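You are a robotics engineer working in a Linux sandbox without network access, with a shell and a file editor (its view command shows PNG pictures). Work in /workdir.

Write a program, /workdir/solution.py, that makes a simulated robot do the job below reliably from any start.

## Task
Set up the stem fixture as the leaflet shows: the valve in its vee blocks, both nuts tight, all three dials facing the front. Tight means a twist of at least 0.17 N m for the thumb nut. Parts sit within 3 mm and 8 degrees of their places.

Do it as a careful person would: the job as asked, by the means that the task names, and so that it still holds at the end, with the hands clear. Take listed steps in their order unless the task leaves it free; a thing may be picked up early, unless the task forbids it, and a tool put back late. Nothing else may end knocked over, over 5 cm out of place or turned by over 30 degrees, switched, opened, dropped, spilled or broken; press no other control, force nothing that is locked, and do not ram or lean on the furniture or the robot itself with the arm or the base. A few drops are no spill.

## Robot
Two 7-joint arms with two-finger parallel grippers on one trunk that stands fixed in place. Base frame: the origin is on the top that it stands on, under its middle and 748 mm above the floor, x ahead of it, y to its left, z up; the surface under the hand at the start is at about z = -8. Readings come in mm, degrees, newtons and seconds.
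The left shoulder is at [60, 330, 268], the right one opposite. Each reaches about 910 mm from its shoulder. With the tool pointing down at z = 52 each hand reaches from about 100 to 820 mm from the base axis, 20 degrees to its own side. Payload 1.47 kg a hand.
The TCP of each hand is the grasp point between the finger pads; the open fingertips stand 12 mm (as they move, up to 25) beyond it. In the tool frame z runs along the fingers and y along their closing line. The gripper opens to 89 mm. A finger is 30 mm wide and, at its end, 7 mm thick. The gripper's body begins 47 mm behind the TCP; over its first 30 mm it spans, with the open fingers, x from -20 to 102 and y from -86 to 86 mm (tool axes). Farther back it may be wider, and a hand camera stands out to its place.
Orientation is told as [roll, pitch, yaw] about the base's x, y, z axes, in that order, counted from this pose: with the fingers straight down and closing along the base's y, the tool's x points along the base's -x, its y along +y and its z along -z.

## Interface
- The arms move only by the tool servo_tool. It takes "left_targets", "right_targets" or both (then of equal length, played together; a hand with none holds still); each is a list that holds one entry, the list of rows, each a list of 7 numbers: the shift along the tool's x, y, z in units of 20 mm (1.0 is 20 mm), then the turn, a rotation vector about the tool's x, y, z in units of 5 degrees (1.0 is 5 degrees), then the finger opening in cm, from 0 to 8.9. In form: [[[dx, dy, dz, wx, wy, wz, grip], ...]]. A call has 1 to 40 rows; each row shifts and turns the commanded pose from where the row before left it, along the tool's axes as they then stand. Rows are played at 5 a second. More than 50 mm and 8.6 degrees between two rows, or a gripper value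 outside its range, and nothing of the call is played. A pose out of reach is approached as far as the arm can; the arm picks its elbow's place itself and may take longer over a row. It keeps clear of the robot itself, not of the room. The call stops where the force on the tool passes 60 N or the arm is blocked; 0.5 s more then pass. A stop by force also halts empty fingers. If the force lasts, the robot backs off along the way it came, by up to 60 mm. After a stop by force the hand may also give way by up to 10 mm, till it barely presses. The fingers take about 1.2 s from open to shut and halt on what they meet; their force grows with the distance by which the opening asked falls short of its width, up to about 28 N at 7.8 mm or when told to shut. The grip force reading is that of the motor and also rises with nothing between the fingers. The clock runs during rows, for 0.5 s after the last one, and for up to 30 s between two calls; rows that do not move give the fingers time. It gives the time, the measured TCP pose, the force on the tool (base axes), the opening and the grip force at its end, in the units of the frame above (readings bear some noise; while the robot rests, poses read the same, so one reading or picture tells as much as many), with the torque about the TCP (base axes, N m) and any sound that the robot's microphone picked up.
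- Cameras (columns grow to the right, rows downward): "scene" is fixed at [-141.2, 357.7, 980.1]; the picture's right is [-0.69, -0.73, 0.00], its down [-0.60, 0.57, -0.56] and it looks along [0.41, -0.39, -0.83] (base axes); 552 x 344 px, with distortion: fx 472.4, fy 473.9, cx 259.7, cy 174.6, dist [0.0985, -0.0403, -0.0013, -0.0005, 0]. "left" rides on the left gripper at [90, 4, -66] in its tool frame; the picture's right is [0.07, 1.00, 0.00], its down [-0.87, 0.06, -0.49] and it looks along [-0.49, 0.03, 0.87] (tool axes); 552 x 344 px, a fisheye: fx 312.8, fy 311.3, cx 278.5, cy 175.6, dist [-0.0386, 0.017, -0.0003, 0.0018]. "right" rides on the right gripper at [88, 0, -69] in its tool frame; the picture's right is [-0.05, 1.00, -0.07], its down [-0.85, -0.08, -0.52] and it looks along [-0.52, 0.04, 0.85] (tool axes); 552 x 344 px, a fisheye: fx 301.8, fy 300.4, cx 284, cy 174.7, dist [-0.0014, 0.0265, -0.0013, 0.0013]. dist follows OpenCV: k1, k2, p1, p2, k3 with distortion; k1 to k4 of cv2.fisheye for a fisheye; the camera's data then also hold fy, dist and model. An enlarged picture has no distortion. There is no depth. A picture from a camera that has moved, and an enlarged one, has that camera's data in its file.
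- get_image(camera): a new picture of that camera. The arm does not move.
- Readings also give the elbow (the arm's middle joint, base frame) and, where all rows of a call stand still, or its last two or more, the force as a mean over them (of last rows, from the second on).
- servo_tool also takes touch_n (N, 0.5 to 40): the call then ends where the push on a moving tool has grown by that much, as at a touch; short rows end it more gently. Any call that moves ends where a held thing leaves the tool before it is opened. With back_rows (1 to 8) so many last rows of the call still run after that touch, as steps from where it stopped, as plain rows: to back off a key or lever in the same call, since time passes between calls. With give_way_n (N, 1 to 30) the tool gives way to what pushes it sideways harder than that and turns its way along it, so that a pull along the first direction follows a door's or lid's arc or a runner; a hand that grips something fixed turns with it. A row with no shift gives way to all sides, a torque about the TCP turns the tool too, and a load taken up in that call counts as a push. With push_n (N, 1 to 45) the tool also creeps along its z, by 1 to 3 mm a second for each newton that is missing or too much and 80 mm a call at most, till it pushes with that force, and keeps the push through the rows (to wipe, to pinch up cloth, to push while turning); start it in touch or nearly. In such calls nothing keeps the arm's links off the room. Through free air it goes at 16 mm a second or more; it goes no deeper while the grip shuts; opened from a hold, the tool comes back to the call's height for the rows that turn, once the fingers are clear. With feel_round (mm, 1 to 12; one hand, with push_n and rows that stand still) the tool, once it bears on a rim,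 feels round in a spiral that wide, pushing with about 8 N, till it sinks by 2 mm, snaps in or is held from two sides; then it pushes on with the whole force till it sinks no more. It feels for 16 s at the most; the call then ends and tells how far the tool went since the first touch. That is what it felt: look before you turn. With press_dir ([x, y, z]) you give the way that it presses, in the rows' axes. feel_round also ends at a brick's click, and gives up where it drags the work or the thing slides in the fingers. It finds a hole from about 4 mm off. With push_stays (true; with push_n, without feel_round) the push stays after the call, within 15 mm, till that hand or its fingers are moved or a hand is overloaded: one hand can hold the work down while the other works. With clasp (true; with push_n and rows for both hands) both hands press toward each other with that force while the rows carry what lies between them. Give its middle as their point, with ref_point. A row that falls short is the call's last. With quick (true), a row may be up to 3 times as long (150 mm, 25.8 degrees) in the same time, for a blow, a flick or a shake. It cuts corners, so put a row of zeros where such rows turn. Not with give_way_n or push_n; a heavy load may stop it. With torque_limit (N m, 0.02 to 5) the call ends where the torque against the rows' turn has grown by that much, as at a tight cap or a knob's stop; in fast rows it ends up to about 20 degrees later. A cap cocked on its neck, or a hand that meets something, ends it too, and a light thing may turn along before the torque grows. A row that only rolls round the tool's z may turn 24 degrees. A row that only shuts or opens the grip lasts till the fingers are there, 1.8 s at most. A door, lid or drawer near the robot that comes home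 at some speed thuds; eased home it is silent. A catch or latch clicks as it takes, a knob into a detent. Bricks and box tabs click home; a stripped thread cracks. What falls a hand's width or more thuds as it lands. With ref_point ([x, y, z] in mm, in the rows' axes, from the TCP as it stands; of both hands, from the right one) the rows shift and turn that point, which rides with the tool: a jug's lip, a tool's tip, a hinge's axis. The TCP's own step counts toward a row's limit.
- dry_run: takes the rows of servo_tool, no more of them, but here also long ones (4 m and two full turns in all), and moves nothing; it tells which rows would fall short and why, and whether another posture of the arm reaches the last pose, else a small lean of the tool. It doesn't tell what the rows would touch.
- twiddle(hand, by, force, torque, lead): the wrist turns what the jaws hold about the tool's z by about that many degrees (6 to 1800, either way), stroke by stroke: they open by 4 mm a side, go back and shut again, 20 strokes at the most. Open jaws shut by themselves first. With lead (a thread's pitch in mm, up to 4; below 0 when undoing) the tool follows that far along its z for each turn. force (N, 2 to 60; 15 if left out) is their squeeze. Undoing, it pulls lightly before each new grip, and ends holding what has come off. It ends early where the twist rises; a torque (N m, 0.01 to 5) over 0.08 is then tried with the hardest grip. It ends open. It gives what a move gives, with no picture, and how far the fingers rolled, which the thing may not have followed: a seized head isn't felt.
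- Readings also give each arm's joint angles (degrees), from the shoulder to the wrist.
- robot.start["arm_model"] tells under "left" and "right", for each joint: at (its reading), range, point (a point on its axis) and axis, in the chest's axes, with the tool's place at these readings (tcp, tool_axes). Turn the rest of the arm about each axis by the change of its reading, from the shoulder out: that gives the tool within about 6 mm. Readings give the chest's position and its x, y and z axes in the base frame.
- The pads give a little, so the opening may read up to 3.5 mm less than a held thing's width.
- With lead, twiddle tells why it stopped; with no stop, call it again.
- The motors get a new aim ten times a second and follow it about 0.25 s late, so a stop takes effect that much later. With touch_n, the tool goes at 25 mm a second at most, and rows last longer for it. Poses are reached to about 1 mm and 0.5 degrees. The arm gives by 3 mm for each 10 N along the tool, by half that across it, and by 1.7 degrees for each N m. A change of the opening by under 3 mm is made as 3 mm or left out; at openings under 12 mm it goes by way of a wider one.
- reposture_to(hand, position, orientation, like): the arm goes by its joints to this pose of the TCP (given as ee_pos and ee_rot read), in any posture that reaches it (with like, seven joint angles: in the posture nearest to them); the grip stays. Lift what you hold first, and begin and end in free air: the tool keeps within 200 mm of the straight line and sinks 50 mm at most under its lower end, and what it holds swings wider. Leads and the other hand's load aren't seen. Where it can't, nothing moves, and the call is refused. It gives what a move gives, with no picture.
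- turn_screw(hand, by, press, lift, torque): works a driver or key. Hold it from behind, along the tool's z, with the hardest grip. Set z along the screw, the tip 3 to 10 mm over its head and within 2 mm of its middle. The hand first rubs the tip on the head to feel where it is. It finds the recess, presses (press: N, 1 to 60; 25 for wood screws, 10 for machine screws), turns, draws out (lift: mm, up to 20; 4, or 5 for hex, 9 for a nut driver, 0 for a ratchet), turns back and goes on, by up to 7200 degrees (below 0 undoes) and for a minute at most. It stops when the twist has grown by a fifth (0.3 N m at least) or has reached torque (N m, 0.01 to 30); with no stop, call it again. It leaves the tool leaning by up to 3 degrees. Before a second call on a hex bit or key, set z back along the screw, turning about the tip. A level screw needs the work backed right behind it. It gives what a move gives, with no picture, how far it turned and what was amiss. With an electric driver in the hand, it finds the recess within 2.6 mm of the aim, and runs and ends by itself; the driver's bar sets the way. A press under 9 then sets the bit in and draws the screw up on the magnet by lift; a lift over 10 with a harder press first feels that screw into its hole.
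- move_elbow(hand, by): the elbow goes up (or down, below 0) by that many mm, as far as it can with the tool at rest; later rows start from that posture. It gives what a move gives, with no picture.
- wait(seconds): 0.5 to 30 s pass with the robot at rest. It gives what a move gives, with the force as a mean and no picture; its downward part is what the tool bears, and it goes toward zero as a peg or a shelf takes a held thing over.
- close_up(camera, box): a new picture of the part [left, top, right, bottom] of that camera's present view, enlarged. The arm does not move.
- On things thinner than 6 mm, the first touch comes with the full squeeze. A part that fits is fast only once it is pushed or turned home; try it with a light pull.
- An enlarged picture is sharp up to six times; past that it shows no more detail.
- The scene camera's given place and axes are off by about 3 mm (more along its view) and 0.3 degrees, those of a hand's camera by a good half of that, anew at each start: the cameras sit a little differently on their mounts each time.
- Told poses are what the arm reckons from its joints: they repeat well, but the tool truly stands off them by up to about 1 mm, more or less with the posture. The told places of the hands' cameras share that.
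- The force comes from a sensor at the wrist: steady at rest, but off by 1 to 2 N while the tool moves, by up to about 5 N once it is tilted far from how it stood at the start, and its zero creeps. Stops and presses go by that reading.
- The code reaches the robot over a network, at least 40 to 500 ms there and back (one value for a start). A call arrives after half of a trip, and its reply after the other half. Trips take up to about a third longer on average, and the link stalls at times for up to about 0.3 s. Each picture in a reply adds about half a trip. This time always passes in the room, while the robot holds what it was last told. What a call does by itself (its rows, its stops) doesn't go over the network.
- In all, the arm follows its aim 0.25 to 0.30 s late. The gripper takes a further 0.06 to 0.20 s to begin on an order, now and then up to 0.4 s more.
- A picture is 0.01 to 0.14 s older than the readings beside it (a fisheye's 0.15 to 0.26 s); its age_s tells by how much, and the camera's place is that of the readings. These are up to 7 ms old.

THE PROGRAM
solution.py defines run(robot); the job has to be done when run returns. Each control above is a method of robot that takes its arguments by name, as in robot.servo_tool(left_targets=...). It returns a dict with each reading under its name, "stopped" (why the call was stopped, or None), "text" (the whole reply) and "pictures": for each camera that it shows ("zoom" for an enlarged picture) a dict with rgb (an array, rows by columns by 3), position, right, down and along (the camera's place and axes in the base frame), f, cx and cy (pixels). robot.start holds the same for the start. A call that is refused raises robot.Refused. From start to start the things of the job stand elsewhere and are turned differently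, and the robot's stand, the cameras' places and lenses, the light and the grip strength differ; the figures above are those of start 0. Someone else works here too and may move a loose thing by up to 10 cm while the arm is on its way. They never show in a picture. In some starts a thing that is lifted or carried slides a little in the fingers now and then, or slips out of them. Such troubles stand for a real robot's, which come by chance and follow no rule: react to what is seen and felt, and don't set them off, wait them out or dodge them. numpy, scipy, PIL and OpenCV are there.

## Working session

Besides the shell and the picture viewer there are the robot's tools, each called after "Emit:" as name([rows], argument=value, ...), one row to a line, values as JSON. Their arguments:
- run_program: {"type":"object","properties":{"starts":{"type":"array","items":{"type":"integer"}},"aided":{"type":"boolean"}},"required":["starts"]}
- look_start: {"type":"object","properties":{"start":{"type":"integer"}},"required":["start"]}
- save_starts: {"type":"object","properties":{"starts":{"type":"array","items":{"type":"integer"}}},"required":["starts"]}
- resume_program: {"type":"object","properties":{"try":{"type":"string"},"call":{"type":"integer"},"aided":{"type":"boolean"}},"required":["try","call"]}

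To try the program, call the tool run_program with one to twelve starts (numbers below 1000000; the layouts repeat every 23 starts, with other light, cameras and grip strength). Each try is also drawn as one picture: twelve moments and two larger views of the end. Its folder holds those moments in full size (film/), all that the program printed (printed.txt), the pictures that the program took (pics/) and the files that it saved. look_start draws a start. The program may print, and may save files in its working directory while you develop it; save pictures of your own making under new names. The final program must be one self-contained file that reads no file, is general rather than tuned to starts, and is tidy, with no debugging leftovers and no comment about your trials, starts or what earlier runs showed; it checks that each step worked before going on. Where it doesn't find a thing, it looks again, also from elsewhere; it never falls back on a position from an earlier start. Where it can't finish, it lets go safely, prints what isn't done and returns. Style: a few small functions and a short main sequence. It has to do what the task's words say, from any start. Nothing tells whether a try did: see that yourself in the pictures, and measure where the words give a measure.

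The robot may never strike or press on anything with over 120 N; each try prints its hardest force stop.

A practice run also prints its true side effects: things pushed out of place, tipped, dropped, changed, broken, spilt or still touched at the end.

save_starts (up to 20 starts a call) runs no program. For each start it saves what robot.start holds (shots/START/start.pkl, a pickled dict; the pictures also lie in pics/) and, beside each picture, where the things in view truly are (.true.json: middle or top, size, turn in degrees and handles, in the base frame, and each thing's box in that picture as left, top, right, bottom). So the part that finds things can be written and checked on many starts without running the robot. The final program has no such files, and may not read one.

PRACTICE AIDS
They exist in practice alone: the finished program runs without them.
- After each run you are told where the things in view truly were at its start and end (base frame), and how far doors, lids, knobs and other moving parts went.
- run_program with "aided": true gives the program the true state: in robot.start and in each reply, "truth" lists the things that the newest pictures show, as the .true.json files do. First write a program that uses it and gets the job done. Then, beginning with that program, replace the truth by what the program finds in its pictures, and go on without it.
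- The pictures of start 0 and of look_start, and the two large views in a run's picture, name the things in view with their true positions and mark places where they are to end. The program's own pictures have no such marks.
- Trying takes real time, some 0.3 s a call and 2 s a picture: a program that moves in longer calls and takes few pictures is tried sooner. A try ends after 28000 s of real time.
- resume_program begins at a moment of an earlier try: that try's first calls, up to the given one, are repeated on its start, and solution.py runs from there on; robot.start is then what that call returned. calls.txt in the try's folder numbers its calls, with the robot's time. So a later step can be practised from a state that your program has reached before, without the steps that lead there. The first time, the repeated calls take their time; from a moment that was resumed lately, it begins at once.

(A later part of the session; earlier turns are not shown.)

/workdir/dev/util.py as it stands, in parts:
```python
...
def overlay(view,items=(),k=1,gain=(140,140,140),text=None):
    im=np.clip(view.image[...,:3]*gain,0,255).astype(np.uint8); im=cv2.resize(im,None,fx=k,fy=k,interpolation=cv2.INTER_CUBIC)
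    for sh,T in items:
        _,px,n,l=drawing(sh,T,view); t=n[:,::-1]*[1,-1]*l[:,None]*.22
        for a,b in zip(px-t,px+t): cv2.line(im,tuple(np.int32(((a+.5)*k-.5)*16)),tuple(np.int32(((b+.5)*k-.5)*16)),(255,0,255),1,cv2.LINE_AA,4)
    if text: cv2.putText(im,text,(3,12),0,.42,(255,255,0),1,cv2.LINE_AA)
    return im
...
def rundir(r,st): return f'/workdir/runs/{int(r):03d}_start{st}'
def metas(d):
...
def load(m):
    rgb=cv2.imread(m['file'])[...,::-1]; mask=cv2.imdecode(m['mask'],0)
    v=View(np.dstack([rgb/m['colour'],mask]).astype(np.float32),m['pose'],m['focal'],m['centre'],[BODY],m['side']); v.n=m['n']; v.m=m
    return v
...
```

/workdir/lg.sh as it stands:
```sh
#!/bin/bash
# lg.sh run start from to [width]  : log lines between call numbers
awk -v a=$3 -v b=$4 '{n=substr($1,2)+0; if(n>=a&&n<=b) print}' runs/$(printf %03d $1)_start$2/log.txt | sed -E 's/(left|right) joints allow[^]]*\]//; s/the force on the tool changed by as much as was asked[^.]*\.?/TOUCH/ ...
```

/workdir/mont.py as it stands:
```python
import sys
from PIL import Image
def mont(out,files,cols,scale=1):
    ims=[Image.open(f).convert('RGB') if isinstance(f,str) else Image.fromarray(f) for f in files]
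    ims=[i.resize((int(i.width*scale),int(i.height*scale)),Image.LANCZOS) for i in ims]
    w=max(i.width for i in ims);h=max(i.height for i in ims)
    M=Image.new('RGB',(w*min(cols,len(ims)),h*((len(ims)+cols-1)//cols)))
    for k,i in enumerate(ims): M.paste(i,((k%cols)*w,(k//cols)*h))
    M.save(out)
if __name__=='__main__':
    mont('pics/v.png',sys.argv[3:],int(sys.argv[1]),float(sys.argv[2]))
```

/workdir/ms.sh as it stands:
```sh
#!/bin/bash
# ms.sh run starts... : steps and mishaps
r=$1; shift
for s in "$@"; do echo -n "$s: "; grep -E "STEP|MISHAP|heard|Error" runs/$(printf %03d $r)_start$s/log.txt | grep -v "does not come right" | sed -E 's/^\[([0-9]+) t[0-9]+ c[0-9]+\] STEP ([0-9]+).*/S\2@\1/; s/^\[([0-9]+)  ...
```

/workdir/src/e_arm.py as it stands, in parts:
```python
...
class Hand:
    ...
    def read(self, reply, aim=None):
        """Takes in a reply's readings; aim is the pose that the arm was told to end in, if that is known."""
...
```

Emit:
run_program(starts=[614,615,616,617,618,619,620,621,622,623,624,625])

```text
start 614: the program ran to its end; ended at 2148 s after 1025 calls; force stops 0; side effects: none; picture: runs/040_start614/film.png
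truly, at the start (base frame, mm): vee block middle [272.0, 375.0, 12.0], turned -59.0 degrees; end stop middle [372.0, 288.0, 15.0], turned -29.0 degrees; spacer pillar middle [326.0, 371.0, 22.0], turned 48.0 degrees; vee block middle [286.0, 670.0, 12.0], turned 143.0 degrees; end stop middle [370.0, 220.0, 15.0], turned 179.0 degrees; spacer pillar middle [464.0, 307.0, 22.0], turned -51.0 degrees; gauge bridge middle [394.0, 443.0, 1.0], turned -94.0 degrees; setting valve middle [247.0, -82.0, 24.0], turned -11.0 degrees; gauge bush middle [536.0, -139.0, 5.0], turned -118.0 degrees; dial gauge middle [430.0, 66.0, 5.0], turned -15.0 degrees; gauge bush middle [598.0, -89.0, 5.0], turned -121.0 degrees; dial gauge middle [546.0, 55.0, 5.0], turned 70.0 degrees; gauge bush middle [350.0, -237.0, 5.0], turned -28.0 degrees; dial gauge middle [160.0, 44.0, 5.0], turned -33.0 degrees; thumb nut middle [170.0, 582.0, 3.0], turned -114.0 degrees; thumb nut middle [275.0, 548.0, 3.0], turned -123.0 degrees
truly, at the end (base frame, mm): vee block middle [302.0, 164.0, 32.0], turned -91.0 degrees; end stop middle [304.0, 293.0, 35.0], turned -121.0 degrees; spacer pillar middle [304.0, 321.0, 42.0], turned 75.0 degrees; vee block middle [303.0, 255.0, 32.0], turned -91.0 degrees; end stop middle [301.0, 137.0, 35.0], turned 89.0 degrees; spacer pillar middle [300.0, 97.0, 42.0], turned -67.0 degrees; gauge bridge middle [303.0, 208.0, 74.0], turned 89.0 degrees; setting valve middle [303.0, 215.0, 45.0], turned -93.0 degrees; gauge bush middle [303.0, 255.0, 79.0], turned -128.0 degrees; dial gauge middle [303.0, 209.0, 95.0], turned -91.0 degrees; gauge bush middle [302.0, 163.0, 79.0], turned -73.0 degrees; dial gauge middle [302.0, 163.0, 95.0], turned -91.0 degrees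; gauge bush middle [303.0, 209.0, 79.0], turned 2.0 degrees; dial gauge middle [303.0, 255.0, 95.0], turned -91.0 degrees; thumb nut middle [304.0, 321.0, 88.0], turned -136.0 degrees; thumb nut middle [300.0, 98.0, 88.0], turned 179.0 degrees
cpu 285 wall 2415 pics 181 MB 196

start 615: the program ran to its end; ended at 1853 s after 811 calls; force stops 0; side effects: none; picture: runs/040_start615/film.png
truly, at the start (base frame, mm): vee block middle [238.0, 187.0, 11.0], turned -43.0 degrees; end stop middle [155.0, 435.0, 14.0], turned -36.0 degrees; spacer pillar middle [167.0, 125.0, 20.0], turned 48.0 degrees; vee block middle [330.0, 213.0, 11.0], turned -92.0 degrees; end stop middle [194.0, -64.0, 14.0], turned -85.0 degrees; spacer pillar middle [153.0, 45.0, 20.0], turned -1.0 degrees; gauge bridge middle [437.0, 273.0, 0.0], turned -82.0 degrees; setting valve middle [330.0, -214.0, 23.0], turned -111.0 degrees; gauge bush middle [370.0, -200.0, 12.0], turned 97.0 degrees; dial gauge middle [166.0, -89.0, 4.0], turned 111.0 degrees; gauge bush middle [480.0, -52.0, 4.0], turned 45.0 degrees; dial gauge middle [371.0, -339.0, 4.0], turned -51.0 degrees; gauge bush middle [443.0, -396.0, 4.0], turned -16.0 degrees; dial gauge middle [215.0, -80.0, 4.0], turned 153.0 degrees; thumb nut middle [269.0, 437.0, 2.0], turned -78.0 degrees; thumb nut middle [411.0, 459.0, 2.0], turned -59.0 degrees
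truly, at the end (base frame, mm): vee block middle [317.0, 5.0, 30.0], turned -86.0 degrees; end stop middle [308.0, 127.0, 32.0], turned -166.0 degrees; spacer pillar middle [322.0, -58.0, 39.0], turned 53.0 degrees; vee block middle [311.0, 92.0, 30.0], turned -86.0 degrees; end stop middle [319.0, -20.0, 32.0], turned 9.0 degrees; spacer pillar middle [306.0, 154.0, 39.0], turned 20.0 degrees; gauge bridge middle [314.0, 48.0, 70.0], turned -86.0 degrees; setting valve middle [313.0, 54.0, 42.0], turned 4.0 degrees; gauge bush middle [311.0, 91.0, 74.0], turned 81.0 degrees; dial gauge middle [310.0, 91.0, 89.0], turned -86.0 degrees; gauge bush middle [314.0, 48.0, 74.0], turned 49.0 degrees; dial gauge middle [313.0, 48.0, 89.0], turned -86.0 degrees; gauge bush middle [318.0, 5.0, 74.0], turned 78.0 degrees; dial gauge middle [317.0, 4.0, 89.0], turned -85.0 degrees; thumb nut middle [322.0, -57.0, 82.0], turned 89.0 degrees; thumb nut middle [306.0, 154.0, 82.0], turned 140.0 degrees
cpu 184 wall 2032 pics 147 MB 286

start 616: the program ran to its end; ended at 1577 s after 750 calls; force stops 0; side effects: none; picture: runs/040_start616/film.png
truly, at the start (base frame, mm): vee block middle [140.0, -36.0, 11.0], turned 168.0 degrees; end stop middle [247.0, -159.0, 14.0], turned -85.0 degrees; spacer pillar middle [474.0, -105.0, 20.0], turned -141.0 degrees; vee block middle [263.0, -2.0, 11.0], turned -115.0 degrees; end stop middle [330.0, 278.0, 14.0], turned -47.0 degrees; spacer pillar middle [162.0, -87.0, 20.0], turned 92.0 degrees; gauge bridge middle [449.0, 44.0, 1.0], turned 90.0 degrees; setting valve middle [264.0, -475.0, 23.0], turned -113.0 degrees; gauge bush middle [345.0, -544.0, 12.0], turned 42.0 degrees; dial gauge middle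 [460.0, -267.0, 4.0], turned -5.0 degrees; gauge bush middle [291.0, -518.0, 12.0], turned 27.0 degrees; dial gauge middle [180.0, -419.0, 4.0], turned -88.0 degrees; gauge bush middle [390.0, -635.0, 5.0], turned -132.0 degrees; dial gauge middle [340.0, -375.0, 11.0], turned -161.0 degrees; thumb nut middle [318.0, 135.0, 2.0], turned -112.0 degrees; thumb nut middle [221.0, 243.0, 2.0], turned -82.0 degrees
truly, at the end (base frame, mm): vee block middle [308.0, -121.0, 30.0], turned 89.0 degrees; end stop middle [307.0, -231.0, 33.0], turned 4.0 degrees; spacer pillar middle [307.0, -268.0, 39.0], turned -112.0 degrees; vee block middle [307.0, -207.0, 30.0], turned -91.0 degrees; end stop middle [309.0, -86.0, 33.0], turned -107.0 degrees; spacer pillar middle [309.0, -60.0, 39.0], turned 135.0 degrees; gauge bridge middle [308.0, -164.0, 69.0], turned 89.0 degrees; setting valve middle [308.0, -159.0, 42.0], turned -79.0 degrees; gauge bush middle [309.0, -164.0, 74.0], turned 102.0 degrees; dial gauge middle [308.0, -164.0, 88.0], turned -91.0 degrees; gauge bush middle [308.0, -207.0, 74.0], turned -11.0 degrees; dial gauge middle [308.0, -121.0, 88.0], turned -91.0 degrees; gauge bush middle [309.0, -121.0, 74.0], turned -13.0 degrees; dial gauge middle [308.0, -207.0, 88.0], turned -91.0 degrees; thumb nut middle [310.0, -60.0, 82.0], turned 93.0 degrees; thumb nut middle [307.0, -268.0, 82.0], turned -159.0 degrees
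cpu 153 wall 1846 pics 120 MB 195

start 617: the program ran to its end; ended at 2070 s after 1016 calls; force stops 0; side effects: none; picture: runs/040_start617/film.png
truly, at the start (base frame, mm): vee block middle [269.0, 354.0, 15.0], turned -98.0 degrees; end stop middle [410.0, 457.0, 18.0], turned -147.0 degrees; spacer pillar middle [254.0, 265.0, 25.0], turned 51.0 degrees; vee block middle [474.0, 306.0, 15.0], turned -104.0 degrees; end stop middle [407.0, 382.0, 18.0], turned 90.0 degrees; spacer pillar middle [690.0, 506.0, 25.0], turned 35.0 degrees; gauge bridge middle [449.0, 131.0, 5.0], turned -148.0 degrees; setting valve middle [83.0, -68.0, 28.0], turned -157.0 degrees; gauge bush middle [315.0, -69.0, 8.0], turned -125.0 degrees; dial gauge middle [295.0, -24.0, 8.0], turned -110.0 degrees; gauge bush middle [362.0, 10.0, 8.0], turned -52.0 degrees; dial gauge middle [109.0, 47.0, 8.0], turned -82.0 degrees; gauge bush middle [309.0, -254.0, 8.0], turned 174.0 degrees; dial gauge middle [86.0, 119.0, 8.0], turned -149.0 degrees; thumb nut middle [548.0, 316.0, 6.0], turned -162.0 degrees; thumb nut middle [643.0, 396.0, 6.0], turned -168.0 degrees
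truly, at the end (base frame, mm): vee block middle [271.0, 118.0, 35.0], turned 50.0 degrees; end stop middle [255.0, 97.0, 38.0], turned 67.0 degrees; spacer pillar middle [231.0, 68.0, 44.0], turned -64.0 degrees; vee block middle [330.0, 187.0, 35.0], turned -130.0 degrees; end stop middle [355.0, 216.0, 38.0], turned 110.0 degrees; spacer pillar middle [371.0, 237.0, 44.0], turned -112.0 degrees; gauge bridge middle [301.0, 152.0, 77.0], turned -130.0 degrees; setting valve middle [304.0, 156.0, 48.0], turned -40.0 degrees; gauge bush middle [330.0, 186.0, 82.0], turned -2.0 degrees; dial gauge middle [272.0, 118.0, 97.0], turned -130.0 degrees; gauge bush middle [302.0, 152.0, 82.0], turned -44.0 degrees; dial gauge middle [330.0, 186.0, 97.0], turned -130.0 degrees; gauge bush middle [272.0, 118.0, 82.0], turned -114.0 degrees; dial gauge middle [301.0, 152.0, 97.0], turned -130.0 degrees; thumb nut middle [372.0, 236.0, 90.0], turned 99.0 degrees; thumb nut middle [230.0, 68.0, 90.0], turned 45.0 degrees
cpu 201 wall 2334 pics 133 MB 287

start 618: the program ran to its end; ended at 1551 s after 694 calls; force stops 0; side effects: none; picture: runs/040_start618/film.png
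truly, at the start (base frame, mm): vee block middle [283.0, 373.0, 6.0], turned -95.0 degrees; end stop middle [164.0, 316.0, 9.0], turned 108.0 degrees; spacer pillar middle [366.0, 353.0, 16.0], turned -31.0 degrees; vee block middle [473.0, 360.0, 6.0], turned -85.0 degrees; end stop middle [275.0, 410.0, 9.0], turned 119.0 degrees; spacer pillar middle [119.0, 450.0, 16.0], turned -45.0 degrees; gauge bridge middle [517.0, 553.0, -4.0], turned 91.0 degrees; setting valve middle [183.0, -116.0, 18.0], turned -119.0 degrees; gauge bush middle [396.0, 186.0, 0.0], turned -153.0 degrees; dial gauge middle [486.0, -188.0, -1.0], turned -148.0 degrees; gauge bush middle [542.0, 197.0, 0.0], turned 91.0 degrees; dial gauge middle [206.0, 149.0, -1.0], turned 118.0 degrees; gauge bush middle [402.0, 137.0, 0.0], turned 90.0 degrees; dial gauge middle [261.0, 34.0, -1.0], turned 67.0 degrees; thumb nut middle [451.0, 481.0, -3.0], turned -57.0 degrees; thumb nut middle [411.0, 538.0, -3.0], turned -89.0 degrees
truly, at the end (base frame, mm): vee block middle [331.0, 161.0, 26.0], turned 88.0 degrees; end stop middle [331.0, 135.0, 28.0], turned 14.0 degrees; spacer pillar middle [335.0, 312.0, 35.0], turned -34.0 degrees; vee block middle [334.0, 249.0, 26.0], turned -92.0 degrees; end stop middle [335.0, 286.0, 28.0], turned 30.0 degrees; spacer pillar middle [329.0, 98.0, 35.0], turned 165.0 degrees; gauge bridge middle [333.0, 205.0, 66.0], turned -91.0 degrees; setting valve middle [333.0, 210.0, 38.0], turned -1.0 degrees; gauge bush middle [334.0, 248.0, 71.0], turned -103.0 degrees; dial gauge middle [332.0, 205.0, 86.0], turned -91.0 degrees; gauge bush middle [333.0, 161.0, 71.0], turned -171.0 degrees; dial gauge middle [332.0, 161.0, 86.0], turned -92.0 degrees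; gauge bush middle [333.0, 204.0, 71.0], turned 38.0 degrees; dial gauge middle [334.0, 249.0, 86.0], turned -91.0 degrees; thumb nut middle [330.0, 98.0, 79.0], turned 26.0 degrees; thumb nut middle [335.0, 312.0, 79.0], turned 25.0 degrees
cpu 139 wall 1737 pics 111 MB 302

start 619: the program ran to its end; ended at 1646 s after 785 calls; force stops 0; side effects: none; picture: runs/040_start619/film.png
truly, at the start (base frame, mm): vee block middle [266.0, 134.0, 11.0], turned -141.0 degrees; end stop middle [409.0, 69.0, 14.0], turned 42.0 degrees; spacer pillar middle [364.0, 182.0, 21.0], turned 101.0 degrees; vee block middle [452.0, -30.0, 11.0], turned -148.0 degrees; end stop middle [190.0, -80.0, 14.0], turned -53.0 degrees; spacer pillar middle [336.0, 91.0, 4.0], turned 121.0 degrees; gauge bridge middle [615.0, 150.0, 1.0], turned 127.0 degrees; setting valve middle [250.0, -444.0, 23.0], turned -113.0 degrees; gauge bush middle [421.0, -155.0, 5.0], turned -140.0 degrees; dial gauge middle [300.0, 65.0, 4.0], turned -144.0 degrees; gauge bush middle [225.0, -170.0, 5.0], turned -44.0 degrees; dial gauge middle [310.0, -409.0, 13.0], turned 138.0 degrees; gauge bush middle [308.0, -249.0, 5.0], turned -7.0 degrees; dial gauge middle [423.0, -608.0, 4.0], turned -52.0 degrees; thumb nut middle [413.0, 210.0, 2.0], turned -60.0 degrees; thumb nut middle [410.0, 312.0, 2.0], turned 68.0 degrees
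truly, at the end (base frame, mm): vee block middle [323.0, -148.0, 31.0], turned -93.0 degrees; end stop middle [322.0, -173.0, 33.0], turned 85.0 degrees; spacer pillar middle [330.0, 4.0, 40.0], turned 64.0 degrees; vee block middle [327.0, -59.0, 31.0], turned -92.0 degrees; end stop middle [329.0, -23.0, 33.0], turned -40.0 degrees; spacer pillar middle [320.0, -211.0, 40.0], turned -55.0 degrees; gauge bridge middle [325.0, -103.0, 71.0], turned 87.0 degrees; setting valve middle [325.0, -99.0, 43.0], turned -2.0 degrees; gauge bush middle [325.0, -103.0, 76.0], turned -143.0 degrees; dial gauge middle [323.0, -147.0, 91.0], turned -93.0 degrees; gauge bush middle [328.0, -59.0, 76.0], turned -110.0 degrees; dial gauge middle [325.0, -103.0, 91.0], turned -93.0 degrees; gauge bush middle [323.0, -147.0, 76.0], turned 60.0 degrees; dial gauge middle [328.0, -59.0, 91.0], turned -93.0 degrees; thumb nut middle [320.0, -211.0, 84.0], turned 34.0 degrees; thumb nut middle [330.0, 4.0, 84.0], turned 164.0 degrees
cpu 161 wall 1946 pics 125 MB 284

start 620: the program ran to its end; ended at 1584 s after 674 calls; force stops 0; side effects: none; picture: runs/040_start620/film.png
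truly, at the start (base frame, mm): vee block middle [367.0, 111.0, 9.0], turned 90.0 degrees; end stop middle [392.0, -67.0, 12.0], turned -92.0 degrees; spacer pillar middle [65.0, -41.0, 18.0], turned -18.0 degrees; vee block middle [263.0, 16.0, 9.0], turned -129.0 degrees; end stop middle [198.0, 200.0, 12.0], turned 72.0 degrees; spacer pillar middle [395.0, -227.0, 18.0], turned 48.0 degrees; gauge bridge middle [424.0, 88.0, -1.0], turned -84.0 degrees; setting valve middle [312.0, -441.0, 21.0], turned -102.0 degrees; gauge bush middle [347.0, -464.0, 10.0], turned 151.0 degrees; dial gauge middle [464.0, -236.0, 16.0], turned 92.0 degrees; gauge bush middle [440.0, -595.0, 3.0], turned 105.0 degrees; dial gauge middle [407.0, -520.0, 10.0], turned -109.0 degrees; gauge bush middle [344.0, -409.0, 10.0], turned 94.0 degrees; dial gauge middle [261.0, -443.0, 5.0], turned -3.0 degrees; thumb nut middle [160.0, 234.0, 0.0], turned -62.0 degrees; thumb nut middle [327.0, 267.0, 0.0], turned 69.0 degrees
truly, at the end (base frame, mm): vee block middle [315.0, -128.0, 28.0], turned 93.0 degrees; end stop middle [314.0, -92.0, 31.0], turned -14.0 degrees; spacer pillar middle [322.0, -276.0, 37.0], turned -14.0 degrees; vee block middle [319.0, -215.0, 28.0], turned -87.0 degrees; end stop middle [320.0, -240.0, 31.0], turned 29.0 degrees; spacer pillar middle [312.0, -67.0, 37.0], turned -23.0 degrees; gauge bridge middle [318.0, -172.0, 67.0], turned -88.0 degrees; setting valve middle [317.0, -166.0, 40.0], turned 2.0 degrees; gauge bush middle [320.0, -214.0, 72.0], turned -159.0 degrees; dial gauge middle [316.0, -128.0, 87.0], turned -88.0 degrees; gauge bush middle [316.0, -128.0, 72.0], turned -140.0 degrees; dial gauge middle [317.0, -171.0, 87.0], turned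 -87.0 degrees; gauge bush middle [317.0, -171.0, 72.0], turned 141.0 degrees; dial gauge middle [319.0, -215.0, 87.0], turned -87.0 degrees; thumb nut middle [322.0, -276.0, 80.0], turned -58.0 degrees; thumb nut middle [312.0, -67.0, 80.0], turned -62.0 degrees
cpu 135 wall 1754 pics 107 MB 199

start 621: the program ran to its end; ended at 1562 s after 733 calls; force stops 0; side effects: none; picture: runs/040_start621/film.png
truly, at the start (base frame, mm): vee block middle [266.0, 415.0, 8.0], turned -97.0 degrees; end stop middle [509.0, 274.0, 11.0], turned -79.0 degrees; spacer pillar middle [273.0, 158.0, 17.0], turned -9.0 degrees; vee block middle [318.0, 98.0, 8.0], turned -71.0 degrees; end stop middle [242.0, 42.0, 11.0], turned 67.0 degrees; spacer pillar middle [189.0, 171.0, 17.0], turned 163.0 degrees; gauge bridge middle [443.0, 99.0, -2.0], turned -74.0 degrees; setting valve middle [291.0, -403.0, 20.0], turned -94.0 degrees; gauge bush middle [484.0, -202.0, 1.0], turned -180.0 degrees; dial gauge middle [400.0, -170.0, 1.0], turned 155.0 degrees; gauge bush middle [306.0, -226.0, 1.0], turned -104.0 degrees; dial gauge middle [179.0, -109.0, 1.0], turned 58.0 degrees; gauge bush middle [251.0, -157.0, 1.0], turned -40.0 degrees; dial gauge middle [384.0, -518.0, 1.0], turned -4.0 degrees; thumb nut middle [223.0, 340.0, -1.0], turned -143.0 degrees; thumb nut middle [284.0, 237.0, -1.0], turned 113.0 degrees
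truly, at the end (base frame, mm): vee block middle [320.0, -99.0, 27.0], turned 92.0 degrees; end stop middle [316.0, 22.0, 30.0], turned -151.0 degrees; spacer pillar middle [316.0, 49.0, 36.0], turned -23.0 degrees; vee block middle [318.0, -13.0, 27.0], turned -88.0 degrees; end stop middle [321.0, -124.0, 30.0], turned 131.0 degrees; spacer pillar middle [322.0, -161.0, 36.0], turned 150.0 degrees; gauge bridge middle [319.0, -57.0, 66.0], turned -89.0 degrees; setting valve middle [319.0, -51.0, 39.0], turned 2.0 degrees; gauge bush middle [318.0, -14.0, 71.0], turned -124.0 degrees; dial gauge middle [320.0, -100.0, 85.0], turned -89.0 degrees; gauge bush middle [318.0, -56.0, 71.0], turned -83.0 degrees; dial gauge middle [318.0, -56.0, 86.0], turned -89.0 degrees; gauge bush middle [320.0, -100.0, 71.0], turned -134.0 degrees; dial gauge middle [318.0, -14.0, 85.0], turned -88.0 degrees; thumb nut middle [322.0, -161.0, 79.0], turned 150.0 degrees; thumb nut middle [315.0, 49.0, 79.0], turned 46.0 degrees
cpu 191 wall 1913 pics 118 MB 284

start 622: the program ran to its end; ended at 1650 s after 787 calls; force stops 0; side effects: none; picture: runs/040_start622/film.png
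truly, at the start (base frame, mm): vee block middle [222.0, 224.0, 6.0], turned -99.0 degrees; end stop middle [375.0, 105.0, 9.0], turned -50.0 degrees; spacer pillar middle [361.0, 34.0, 15.0], turned 14.0 degrees; vee block middle [371.0, 187.0, 6.0], turned -112.0 degrees; end stop middle [410.0, 26.0, 9.0], turned -155.0 degrees; spacer pillar middle [224.0, 74.0, 15.0], turned 131.0 degrees; gauge bridge middle [574.0, 410.0, -4.0], turned 48.0 degrees; setting valve middle [270.0, -281.0, 18.0], turned 164.0 degrees; gauge bush middle [381.0, -70.0, -1.0], turned 137.0 degrees; dial gauge middle [421.0, -48.0, -1.0], turned 96.0 degrees; gauge bush middle [80.0, -158.0, -1.0], turned -54.0 degrees; dial gauge middle [482.0, -252.0, 0.0], turned 115.0 degrees; gauge bush middle [453.0, -104.0, -1.0], turned 78.0 degrees; dial gauge middle [199.0, -164.0, -1.0], turned -48.0 degrees; thumb nut middle [242.0, 399.0, -3.0], turned -122.0 degrees; thumb nut middle [290.0, 335.0, -3.0], turned -57.0 degrees
truly, at the end (base frame, mm): vee block middle [288.0, -26.0, 25.0], turned 85.0 degrees; end stop middle [286.0, -51.0, 28.0], turned -110.0 degrees; spacer pillar middle [283.0, -88.0, 34.0], turned -51.0 degrees; vee block middle [295.0, 59.0, 25.0], turned -95.0 degrees; end stop middle [299.0, 95.0, 28.0], turned 165.0 degrees; spacer pillar middle [301.0, 121.0, 34.0], turned 37.0 degrees; gauge bridge middle [293.0, 16.0, 64.0], turned -95.0 degrees; setting valve middle [292.0, 23.0, 37.0], turned -5.0 degrees; gauge bush middle [297.0, 59.0, 69.0], turned 40.0 degrees; dial gauge middle [292.0, 17.0, 83.0], turned -95.0 degrees; gauge bush middle [289.0, -26.0, 69.0], turned -77.0 degrees; dial gauge middle [289.0, -26.0, 83.0], turned -95.0 degrees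; gauge bush middle [292.0, 17.0, 69.0], turned 87.0 degrees; dial gauge middle [296.0, 59.0, 83.0], turned -95.0 degrees; thumb nut middle [283.0, -88.0, 77.0], turned 19.0 degrees; thumb nut middle [301.0, 121.0, 77.0], turned 155.0 degrees
cpu 176 wall 1886 pics 124 MB 291

start 623: the program ran to its end; ended at 1966 s after 899 calls; force stops 0; side effects: none; picture: runs/040_start623/film.png
truly, at the start (base frame, mm): vee block middle [265.0, 102.0, 15.0], turned -81.0 degrees; end stop middle [443.0, -39.0, 17.0], turned 149.0 degrees; spacer pillar middle [353.0, 192.0, 24.0], turned -114.0 degrees; vee block middle [390.0, -44.0, 15.0], turned -34.0 degrees; end stop middle [162.0, 152.0, 17.0], turned 76.0 degrees; spacer pillar middle [133.0, 95.0, 24.0], turned -84.0 degrees; gauge bridge middle [482.0, 352.0, 4.0], turned 124.0 degrees; setting valve middle [233.0, -424.0, 27.0], turned -112.0 degrees; gauge bush middle [473.0, 13.0, 8.0], turned 29.0 degrees; dial gauge middle [415.0, -125.0, 7.0], turned -113.0 degrees; gauge bush middle [466.0, -435.0, 8.0], turned -170.0 degrees; dial gauge middle [442.0, -320.0, 7.0], turned 147.0 degrees; gauge bush middle [339.0, -322.0, 16.0], turned -98.0 degrees; dial gauge middle [453.0, -228.0, 7.0], turned -141.0 degrees; thumb nut middle [234.0, 194.0, 5.0], turned -94.0 degrees; thumb nut middle [454.0, 140.0, 5.0], turned 59.0 degrees
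truly, at the end (base frame, mm): vee block middle [313.0, -61.0, 34.0], turned -91.0 degrees; end stop middle [313.0, -23.0, 37.0], turned -168.0 degrees; spacer pillar middle [313.0, 4.0, 44.0], turned -117.0 degrees; vee block middle [312.0, -151.0, 34.0], turned 89.0 degrees; end stop middle [312.0, -178.0, 37.0], turned 47.0 degrees; spacer pillar middle [311.0, -217.0, 44.0], turned -71.0 degrees; gauge bridge middle [313.0, -106.0, 76.0], turned 89.0 degrees; setting valve middle [312.0, -100.0, 47.0], turned -1.0 degrees; gauge bush middle [313.0, -151.0, 81.0], turned 58.0 degrees; dial gauge middle [312.0, -151.0, 96.0], turned -90.0 degrees; gauge bush middle [314.0, -60.0, 81.0], turned -80.0 degrees; dial gauge middle [313.0, -60.0, 96.0], turned -90.0 degrees; gauge bush middle [313.0, -106.0, 81.0], turned -54.0 degrees; dial gauge middle [313.0, -106.0, 96.0], turned -91.0 degrees; thumb nut middle [313.0, 4.0, 89.0], turned 12.0 degrees; thumb nut middle [311.0, -216.0, 89.0], turned 146.0 degrees
cpu 190 wall 2125 pics 167 MB 288

start 624: the program ran to its end; ended at 1923 s after 909 calls; force stops 0; side effects: none; picture: runs/040_start624/film.png
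truly, at the start (base frame, mm): vee block middle [179.0, 154.0, 15.0], turned -107.0 degrees; end stop middle [194.0, 266.0, 18.0], turned -97.0 degrees; spacer pillar middle [287.0, 404.0, 24.0], turned 50.0 degrees; vee block middle [471.0, 165.0, 15.0], turned -71.0 degrees; end stop middle [454.0, 234.0, 18.0], turned 8.0 degrees; spacer pillar middle [109.0, 55.0, 24.0], turned -9.0 degrees; gauge bridge middle [494.0, 320.0, 5.0], turned -178.0 degrees; setting valve middle [289.0, -276.0, 27.0], turned -119.0 degrees; gauge bush middle [404.0, -270.0, 16.0], turned 96.0 degrees; dial gauge middle [301.0, -152.0, 8.0], turned -102.0 degrees; gauge bush middle [513.0, -285.0, 8.0], turned -6.0 degrees; dial gauge middle [449.0, -108.0, 8.0], turned 45.0 degrees; gauge bush middle [280.0, -444.0, 8.0], turned 86.0 degrees; dial gauge middle [141.0, -265.0, 8.0], turned -28.0 degrees; thumb nut middle [220.0, 298.0, 6.0], turned -81.0 degrees; thumb nut middle [358.0, 426.0, 6.0], turned 152.0 degrees
truly, at the end (base frame, mm): vee block middle [312.0, -12.0, 34.0], turned -91.0 degrees; end stop middle [311.0, -37.0, 37.0], turned -158.0 degrees; spacer pillar middle [317.0, 135.0, 43.0], turned -26.0 degrees; vee block middle [314.0, 74.0, 34.0], turned -93.0 degrees; end stop middle [316.0, 110.0, 37.0], turned -53.0 degrees; spacer pillar middle [310.0, -74.0, 43.0], turned -13.0 degrees; gauge bridge middle [314.0, 30.0, 73.0], turned 88.0 degrees; setting valve middle [313.0, 36.0, 46.0], turned -91.0 degrees; gauge bush middle [313.0, -12.0, 78.0], turned -129.0 degrees; dial gauge middle [315.0, 74.0, 93.0], turned -92.0 degrees; gauge bush middle [314.0, 31.0, 78.0], turned 54.0 degrees; dial gauge middle [314.0, 31.0, 93.0], turned -92.0 degrees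; gauge bush middle [315.0, 74.0, 78.0], turned 170.0 degrees; dial gauge middle [312.0, -12.0, 93.0], turned -92.0 degrees; thumb nut middle [310.0, -74.0, 86.0], turned -146.0 degrees; thumb nut middle [317.0, 135.0, 86.0], turned 80.0 degrees
cpu 266 wall 2211 pics 146 MB 219

start 625: the program ran to its end; ended at 1983 s after 799 calls; force stops 0; side effects: none; picture: runs/040_start625/film.png
truly, at the start (base frame, mm): vee block middle [113.0, 84.0, 6.0], turned -60.0 degrees; end stop middle [153.0, 254.0, 9.0], turned -128.0 degrees; spacer pillar middle [227.0, 325.0, 15.0], turned 32.0 degrees; vee block middle [292.0, 108.0, 6.0], turned -126.0 degrees; end stop middle [417.0, 114.0, 9.0], turned -75.0 degrees; spacer pillar middle [346.0, 78.0, 15.0], turned 74.0 degrees; gauge bridge middle [480.0, 179.0, -4.0], turned 170.0 degrees; setting valve middle [297.0, -419.0, 18.0], turned 7.0 degrees; gauge bush middle [231.0, -240.0, 0.0], turned -120.0 degrees; dial gauge middle [357.0, -247.0, -1.0], turned 167.0 degrees; gauge bush middle [392.0, -54.0, 0.0], turned 148.0 degrees; dial gauge middle [214.0, -399.0, -1.0], turned -8.0 degrees; gauge bush middle [220.0, -106.0, -1.0], turned -95.0 degrees; dial gauge middle [481.0, -162.0, -1.0], turned 144.0 degrees; thumb nut middle [143.0, 171.0, -3.0], turned -77.0 degrees; thumb nut middle [291.0, 275.0, -3.0], turned -49.0 degrees
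truly, at the end (base frame, mm): vee block middle [309.0, -128.0, 25.0], turned -86.0 degrees; end stop middle [311.0, -153.0, 28.0], turned -169.0 degrees; spacer pillar middle [313.0, -190.0, 34.0], turned 98.0 degrees; vee block middle [304.0, -42.0, 25.0], turned -86.0 degrees; end stop middle [302.0, -6.0, 28.0], turned -116.0 degrees; spacer pillar middle [300.0, 20.0, 34.0], turned 21.0 degrees; gauge bridge middle [307.0, -84.0, 65.0], turned 94.0 degrees; setting valve middle [306.0, -79.0, 37.0], turned -86.0 degrees; gauge bush middle [305.0, -42.0, 69.0], turned -70.0 degrees; dial gauge middle [309.0, -127.0, 84.0], turned -86.0 degrees; gauge bush middle [308.0, -84.0, 69.0], turned 158.0 degrees; dial gauge middle [307.0, -84.0, 84.0], turned -86.0 degrees; gauge bush middle [310.0, -127.0, 69.0], turned -175.0 degrees; dial gauge middle [304.0, -42.0, 84.0], turned -86.0 degrees; thumb nut middle [313.0, -190.0, 77.0], turned 7.0 degrees; thumb nut middle [300.0, 20.0, 77.0], turned -37.0 degrees
cpu 193 wall 2120 pics 128 MB 306
```

```bash
cd /workdir; ./ms.sh 40 614 615 616 617 618 619 620 621 622 623 624 625 | sed -E 's/S[0-9]+@[0-9]+ //g'; cat runs/040_*/printed.txt | grep -v "^cpu"; cat press.sh; ./press.sh 40
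```

```text
614: [620 dial does not find its bush] [771 dial does not find its bush] [828 dial does not find its bush] 
615: 
616: 
617: [727 stopped in row 4 (left hand): the held thing lef] 
618: 
619: 
620: 
621: [559 dial does not find its bush] 
622: [168 fingers did not get hold of the vee block] [342 bridge has moved] [580 fingers did not get hold of the dial] 
623: 
624: [662 dial does not find its bush] 
625: [473 fingers did not get hold of the bush] [486 fingers did not get hold of the bush] 
for f in runs/$(printf %03d $1)_start*/log.txt; do x=$(grep -o "^\[[0-9]* \|hardest press of base, trunk or arm so far: [0-9]* N\|leant on[^N]*N" $f | awk '/^\[/{c=$1} /hardest/{if($0!=p){print c, $(NF-1)}; p=$0} /leant/{print c, $0}'); [ -n "$x" ] && echo $f $x; done; true
```

View /workdir/runs/040_start614/film.png

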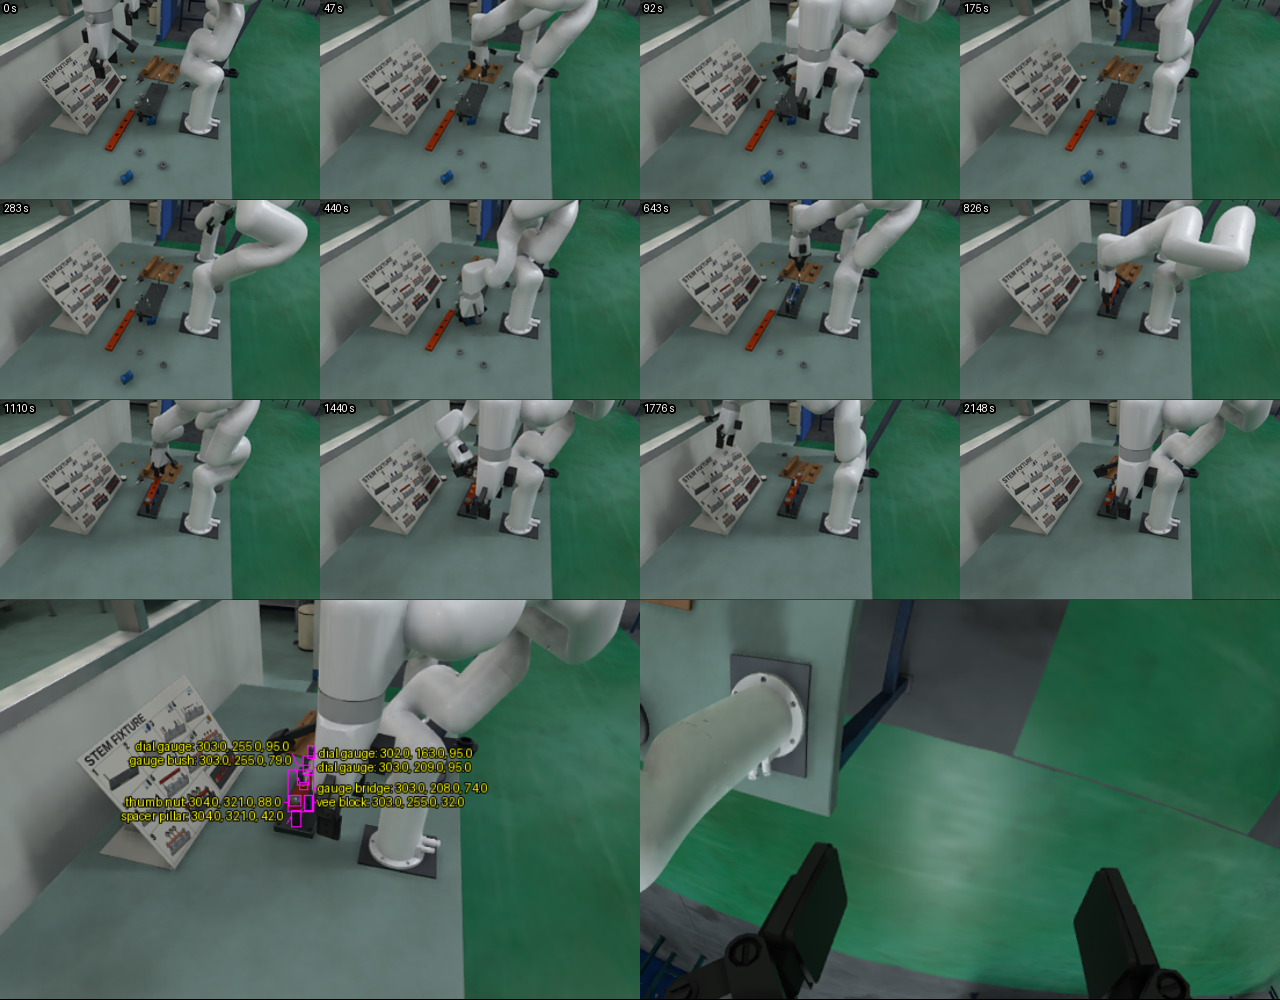

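```bash
cd /workdir && for a in "614 598 624" "614 750 774" "614 806 830" ; do echo "== $a"; ./lg.sh 40 $a 215 | grep -vE 'refine|plan_move| err |track|small|free_spot| lower |\. [lr] [12] ' | head -16; done
```

```text
== 614 598 624
[598] . l 12 {'touch_n': 4} [423.1 43.2 26.5] [0 37 -105] F [0.9 -0.3 1.2] w 48.2 
[600] . l 5 {'touch_n': 15} [423.1 42.4 46.4] [0 38 -105] F [0.6 -0.7 -1.2] w 38.2 
[602] . l 27 [323.9 208.2 174. ] [0 -52 179] F [0.9 -0.4 -0.5] w 38.2 
[603] . l move_elbow {'by': 300} [323.8 208.1 173.8] [0 -52 179] F [0.7 -0.5 -1.2] w 38.2 left hand out of reach, approached as far as the arm can: row 1
[605] pic 122 left [301.9 208.6 137.6] 70 f 435
[605] in_hand [[4.77 dial(301.3 208.9 164.5|x-91 z1/19) left 39.90 (423.4 43.0 27.4|x75 z142/75) (325.3 208.6 117.8|x-1 z127/179)] v122 (-9.3 0.2 20.7|x90 z128/180)] -> [(-6.4 -0.1 23.7|x90 z129/-179) True]
[605] drift [-0.1 0. -0. ] -0.22
[607] . l 23 {'touch_n': 3.5} [324.1 209.1 161.2] [-1 -51 180] F [0.8 -0.3 -1. ] w 38.2 @7 TOUCH
[610] . l 22 {'touch_n': 3.5} [325.8 207.6 160.2] [-1 -55 179] F [0.4 0.3 -0.7] w 38.2 @6 TOUCH
[613] . l 20 {'touch_n': 3.5} [324. 208. 163.8] [0 -47 179] F [1. -0.4 1.2] w 38.2 @4 TOUCH
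[616] . l 23 {'touch_n': 3.5} [325.7 208.4 159.7] [-1 -59 179] F [0.9 -0.1 1.3] w 38.2 @7 TOUCH
[618] . l 3 [322.9 209.1 166.4] [-1 -43 179] F [1.1 -0.4 -0.9] w 38.2 
[619] . l 19 {'touch_n': 3.5} [324. 208.4 155.9] [-1 -43 179] F [1.5 -0.1 1.4] w 38.2 @7 TOUCH
[620] MISHAP the dial does not find its bush
[623] . l 26 [423.6 42.9 67.1] [0 38 -105] F [0.9 -1.1 -0.9] w 38.2 
[624] . l 14 {'touch_n': 3} [423.4 43.3 27.3] [0 38 -105] F [1. -0.7 0.8] w 38.2 @14 TOUCH
== 614 750 774
[750] . l 12 {'touch_n': 4} [477.2 -260.1 27.5] [0 38 -180] F [1.3 -0.8 1.1] w 49.3 
[752] . l 5 {'touch_n': 15} [476.1 -260.4 47.8] [0 37 180] F [1.2 -0.2 -0.2] w 38.2 
[754] . l 23 [314.7 274.5 174.5] [0 -53 -121] F [1.2 -0.1 -0.1] w 38.2 
[756] pic 145 left [303. 254.7 137.9] 70 f 437
[756] in_hand [[5.52 dial(302.9 254.4 167.1|x-31 z0/-46) left 39.90 (477.2 -260.4 27.6|x-0 z143/-0) (314.9 274.5 117.8|x59 z127/-121)] v145 (-9.5 0.2 21.6|x90 z127/180)] -> [(-8.1 0.1 22.9|x90 z127/180) True] cpu 1.
[756] drift [0.2 -0. -0. ] 0.01
[758] . l 24 {'touch_n': 3.5} [315.9 273.6 154.8] [0 -52 -122] F [1.8 -0.7 0.2] w 38.2 @10 TOUCH
[761] . l 22 {'touch_n': 3.5} [315.1 275.4 158.9] [0 -56 -122] F [1.1 -0.1 2.4] w 38.2 @6 TOUCH
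[764] . l 20 {'touch_n': 3.5} [315.4 274.4 161.8] [0 -49 -122] F [1. 0. 1.6] w 38.2 @4 TOUCH
[767] . l 23 {'touch_n': 3.5} [315.9 275.1 156.8] [1 -61 -122] F [1. 0.4 1.8] w 38.2 @8 TOUCH
[769] . l 3 [314.6 273.1 164.5] [0 -44 -121] F [0.9 -0.4 0. ] w 38.2 
[770] . l 19 {'touch_n': 3.5} [314.8 273. 162.6] [0 -44 -121] F [0.7 -0.2 -0.2] w 38.2 @3 TOUCH
[771] MISHAP the dial does not find its bush
[774] . l 21 [477.7 -261.3 69.6] [0 37 -180] F [0.6 -0.4 0. ] w 37.4 
== 614 806 830
[807] . l 12 {'touch_n': 4} [481.1 -261.2 27.7] [0 38 -171] F [1.2 0.2 1.6] w 49.3 
[809] . l 5 {'touch_n': 15} [481.3 -261.8 47.3] [0 37 -171] F [1. -0.2 0.1] w 38.2 
[811] . l 23 [300.7 277.5 172.8] [0 -52 -91] F [1.5 0.2 -0.1] w 38.2 
[813] pic 151 left [301.7 254.6 137.1] 70 f 436
[813] in_hand [[6.82 dial(300.9 254.0 165.5|x-1 z2/132) left 39.90 (481.6 -261.8 27.5|x9 z143/9) (303.4 277.8 117.8|x89 z127/-91)] v151 (-10.0 0.7 21.2|x90 z127/-180)] -> [(-8.3 0.3 23.1|x91 z129/-178) True] cpu 1.1
[813] drift [0.5 -0. -0.1] 0.17
[815] . l 23 {'touch_n': 3.5} [304.8 277.7 160.6] [-2 -51 -90] F [0.6 0.1 2.1] w 38.2 @7 TOUCH
[818] . l 22 {'touch_n': 3.5} [303.3 278.4 158.7] [-2 -55 -89] F [0.7 0.6 1.7] w 38.2 @6 TOUCH
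[821] . l 20 {'touch_n': 3.5} [304.4 277.8 162. ] [-2 -47 -90] F [1.1 0. 2. ] w 38.2 @4 TOUCH
[824] . l 23 {'touch_n': 3.5} [304.3 278.1 157. ] [-3 -59 -89] F [1.3 -0.1 2.1] w 38.2 @7 TOUCH
[826] . l 3 [304.1 277.6 165.4] [-2 -42 -90] F [0.9 -0.1 -0.2] w 38.2 
[827] . l 19 {'touch_n': 3.5} [304.3 277. 153.9] [-2 -43 -90] F [1.4 0.5 1.9] w 38.2 @7 TOUCH
[828] MISHAP the dial does not find its bush
```

```bash
cd /workdir && cat > /tmp/a.py <<'E'
exec(open('/workdir/dev/util.py').read())
import re
d=rundir(40,614); ms=metas(d)
ims=[]
for n in (122,145,151):
    m=[m for m in ms if m['n']==n][0]; v=load(m)
    ims.append(overlay(v,[],2)[150:950,150:950] if v.image.shape[0]>400 else overlay(v,[],3))
    print(v.image.shape, m['scale'])
mont('/workdir/pics/v.png',ims,3,1)
E
python3 /tmp/a.py; grep -h -E "in_hand.*dial" runs/040_*/log.txt | sed -E 's/^\[([0-9]+).*(left|right) ([0-9.]+) .*\] (v[0-9]+) /\1 \2 \3 \4 /; s/ cpu.*//' | head -70
```

```text
(552, 552, 4) 1.064
(552, 552, 4) 1.064
(552, 552, 4) 1.064
605 left 39.90 v122 (-9.3 0.2 20.7|x90 z128/180)] -> [(-6.4 -0.1 23.7|x90 z129/-179) True]
662 right 39.90 v131 (-10.3 -0.3 21.5|x90 z128/180)] -> [(-10.1 -0.2 21.9|x90 z128/180) True]
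721 right 39.90 v140 (-5.0 -0.1 19.2|x90 z90/-180)] -> [(-5.8 -0.0 18.8|x90 z89/-180) True]
756 left 39.90 v145 (-9.5 0.2 21.6|x90 z127/180)] -> [(-8.1 0.1 22.9|x90 z127/180) True]
813 left 39.90 v151 (-10.0 0.7 21.2|x90 z127/-180)] -> [(-8.3 0.3 23.1|x91 z129/-178) True]
871 left 39.90 v157 (-0.0 0.7 28.1|x63 z116/146)] -> [(-0.1 -0.1 28.2|x63 z116/146) True]
937 right 39.90 v166 (-10.2 -0.1 27.2|x140 z90/50)] -> [(-10.5 0.2 27.1|x140 z90/50) True]
968 right 39.90 v171 (10.8 0.0 22.0|x90 z128/0)] -> [(10.3 -0.0 21.6|x90 z127/-0) True]
625 right 37.80 v116 (-9.7 0.2 21.5|x90 z127/180)] -> [(-8.5 0.1 22.9|x90 z127/-180) True]
668 right 37.80 v123 (10.0 0.3 19.1|x90 z128/-0)] -> [(9.7 0.3 18.9|x90 z128/-0) True]
731 right 37.80 v132 (5.3 -0.7 19.2|x-90 z90/0)] -> [(5.1 -0.0 19.3|x-89 z88/1) True]
762 right 37.80 v137 (9.2 -0.1 21.4|x-90 z127/-0)] -> [(8.5 0.1 21.7|x-90 z125/-0) True]
517 right 37.12 v82 (-4.5 0.3 21.1|x-90 z113/-180)] -> [(-4.6 0.0 21.0|x-90 z113/180) True]
578 right 37.12 v91 (9.5 -0.2 22.0|x90 z68/-180)] -> [(9.1 0.0 22.3|x90 z67/-180) True]
609 right 37.12 v96 (-5.0 -0.8 21.5|x90 z112/-180)] -> [(-5.0 0.1 21.6|x90 z113/-180) True]
665 right 37.12 v105 (-0.5 0.6 21.9|x90 z90/-180)] -> [(-0.8 0.5 21.6|x90 z90/180) True]
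696 right 37.12 v110 (-5.6 -0.1 21.5|x90 z112/-180)] -> [(-5.3 0.3 21.4|x90 z112/180) True]
602 left 39.41 v83 (5.0 -0.3 21.7|x90 z75/180)] -> [(4.4 -0.1 21.7|x89 z75/179) True]
633 left 39.41 v88 (-5.2 0.3 21.1|x90 z112/-180)] -> [(-4.5 -0.1 21.8|x91 z113/-179) True]
779 left 39.41 v104 (-0.0 0.7 23.0|x119 z77/-149)] -> [(-0.8 0.4 22.8|x119 z76/-149) True]
810 left 39.41 v109 (-9.2 -0.3 21.8|x90 z135/-180)] -> [(-8.5 -0.2 22.3|x90 z135/-180) True]
905 left 39.41 v118 (-0.0 0.1 19.1|x90 z90/180)] -> [(-0.7 -0.3 18.7|x90 z89/-180) True]
939 left 39.41 v123 (-10.0 0.6 21.5|x90 z112/180)] -> [(-9.6 0.2 21.9|x90 z112/-180) True]
529 left 38.36 v85 (-9.9 0.4 21.4|x90 z127/180)] -> [(-9.9 0.1 21.6|x90 z127/180) True]
573 left 38.36 v92 (-5.6 -0.2 21.3|x-90 z113/180)] -> [(-5.3 -0.2 21.3|x-91 z113/179) True]
639 left 38.36 v101 (-9.3 -0.4 21.5|x-90 z128/-180)] -> [(-9.1 -0.1 21.6|x-90 z128/180) True]
585 right 38.44 v92 (0.1 0.3 27.2|x117 z116/-146)] -> [(-1.7 -0.3 26.3|x114 z123/-143) True]
645 right 38.44 v101 (9.7 0.1 21.9|x90 z120/0)] -> [(9.3 0.1 21.4|x91 z120/1) True]
705 right 38.44 v110 (-9.1 -0.7 19.1|x-120 z90/150)] -> [(-8.9 -0.1 19.3|x-120 z90/150) True]
736 right 38.44 v115 (-4.7 -0.0 24.1|x-90 z112/180)] -> [(-4.4 -0.2 24.3|x-90 z112/180) True]
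521 right 37.50 v81 (-4.8 -0.1 18.6|x90 z127/180)] -> [(-3.9 0.5 19.7|x90 z128/-180) True]
581 right 17.80 v90 (-0.7 0.6 19.8|x179 z112/180)] -> [(-0.2 0.7 20.2|x179 z112/180) True]
622 right 37.50 v97 (-10.4 0.5 20.9|x-112 z128/141)] -> [(-9.9 0.1 21.5|x-112 z128/141) True]
507 right 37.39 v80 (-9.7 0.6 22.0|x-90 z120/180)] -> [(-9.3 -0.0 22.4|x-90 z120/180) True]
544 right 37.39 v87 (-10.4 -0.2 21.5|x-90 z127/180)] -> [(-10.2 -0.3 21.5|x-89 z127/-179) True]
596 right 37.39 v94 (-10.2 0.4 21.9|x-90 z135/180)] -> [(-9.6 -0.0 22.2|x-90 z135/-180) True]
651 right 37.39 v103 (-9.6 0.2 27.0|x140 z90/50)] -> [(-9.5 -0.0 27.2|x140 z90/50) True]
683 right 37.39 v108 (-5.3 -0.0 22.4|x-90 z112/-180)] -> [(-5.2 0.2 22.5|x-90 z112/180) True]
544 right 37.42 v85 (-10.0 0.4 21.1|x-90 z120/180)] -> [(-10.2 0.0 20.9|x-90 z120/180) True]
606 right 37.42 v95 (-5.1 -0.2 19.9|x60 z90/-30)] -> [(-5.3 -0.2 19.5|x60 z90/-30) True]
638 right 37.42 v100 (9.4 0.2 21.8|x90 z120/-0)] -> [(9.0 0.2 21.4|x90 z120/0) True]
705 right 37.42 v109 (-5.0 -0.0 19.6|x90 z90/180)] -> [(-5.3 0.0 19.2|x90 z90/-180) True]
737 right 37.42 v114 (-10.5 -0.3 20.9|x90 z113/-180)] -> [(-9.4 -0.2 21.8|x90 z114/-180) True]
714 right 39.38 v136 (-5.5 0.6 21.5|x90 z120/-180)] -> [(-5.0 0.0 21.7|x90 z121/-180) True]
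752 right 39.38 v143 (-10.3 0.0 21.1|x90 z128/-180)] -> [(-9.6 -0.3 21.4|x90 z128/-180) True]
813 right 39.38 v152 (-4.9 -0.4 18.8|x90 z90/-180)] -> [(-5.6 0.1 17.9|x90 z89/-180) True]
844 right 39.38 v157 (-5.7 0.1 21.0|x90 z113/-180)] -> [(-4.8 0.2 21.0|x91 z113/-179) True]
529 right 37.46 v88 (-9.9 0.2 21.8|x-90 z120/-180)] -> [(-9.5 0.1 22.1|x-90 z120/180) True]
582 right 37.46 v97 (5.3 0.2 24.9|x120 z90/-150)] -> [(5.1 0.1 25.1|x121 z90/-149) True]
616 left 37.46 v102 (-0.0 -0.5 19.6|x90 z90/-180)] -> [(0.1 0.1 20.6|x89 z90/179) True]
647 left 37.46 v107 (-5.8 0.0 22.1|x90 z112/-180)] -> [(-4.5 0.2 23.2|x90 z114/180) True]
700 left 37.46 v115 (-0.3 0.6 27.7|x90 z113/180)] -> [(0.1 0.4 27.9|x89 z113/179) True]
790 right 7.39 v126 (20.7 0.3 46.6|x-90 z52/-0)] -> [(18.1 0.3 44.4|x-90 z52/0) True]
824 left 37.46 v131 (-0.5 -0.3 19.7|x60 z90/150)] -> [(-0.8 -0.0 20.1|x60 z90/150) True]
858 right 37.46 v136 (-10.5 -0.3 22.5|x90 z120/-180)] -> [(-10.2 0.3 22.7|x90 z120/180) True]
594 right 37.61 v95 (9.8 0.1 21.0|x-90 z127/0)] -> [(9.4 0.3 20.3|x-90 z128/0) True]
651 right 37.61 v104 (-9.9 -0.2 23.8|x126 z121/-117)] -> [(-10.0 0.6 23.7|x127 z120/-117) True]
708 right 37.61 v113 (-4.9 0.2 19.5|x120 z90/-150)] -> [(-6.1 0.1 18.4|x120 z89/-150) True]
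743 right 37.61 v118 (-9.7 -0.1 21.5|x90 z120/-180)] -> [(-9.5 0.2 21.8|x90 z120/-180) True]
```

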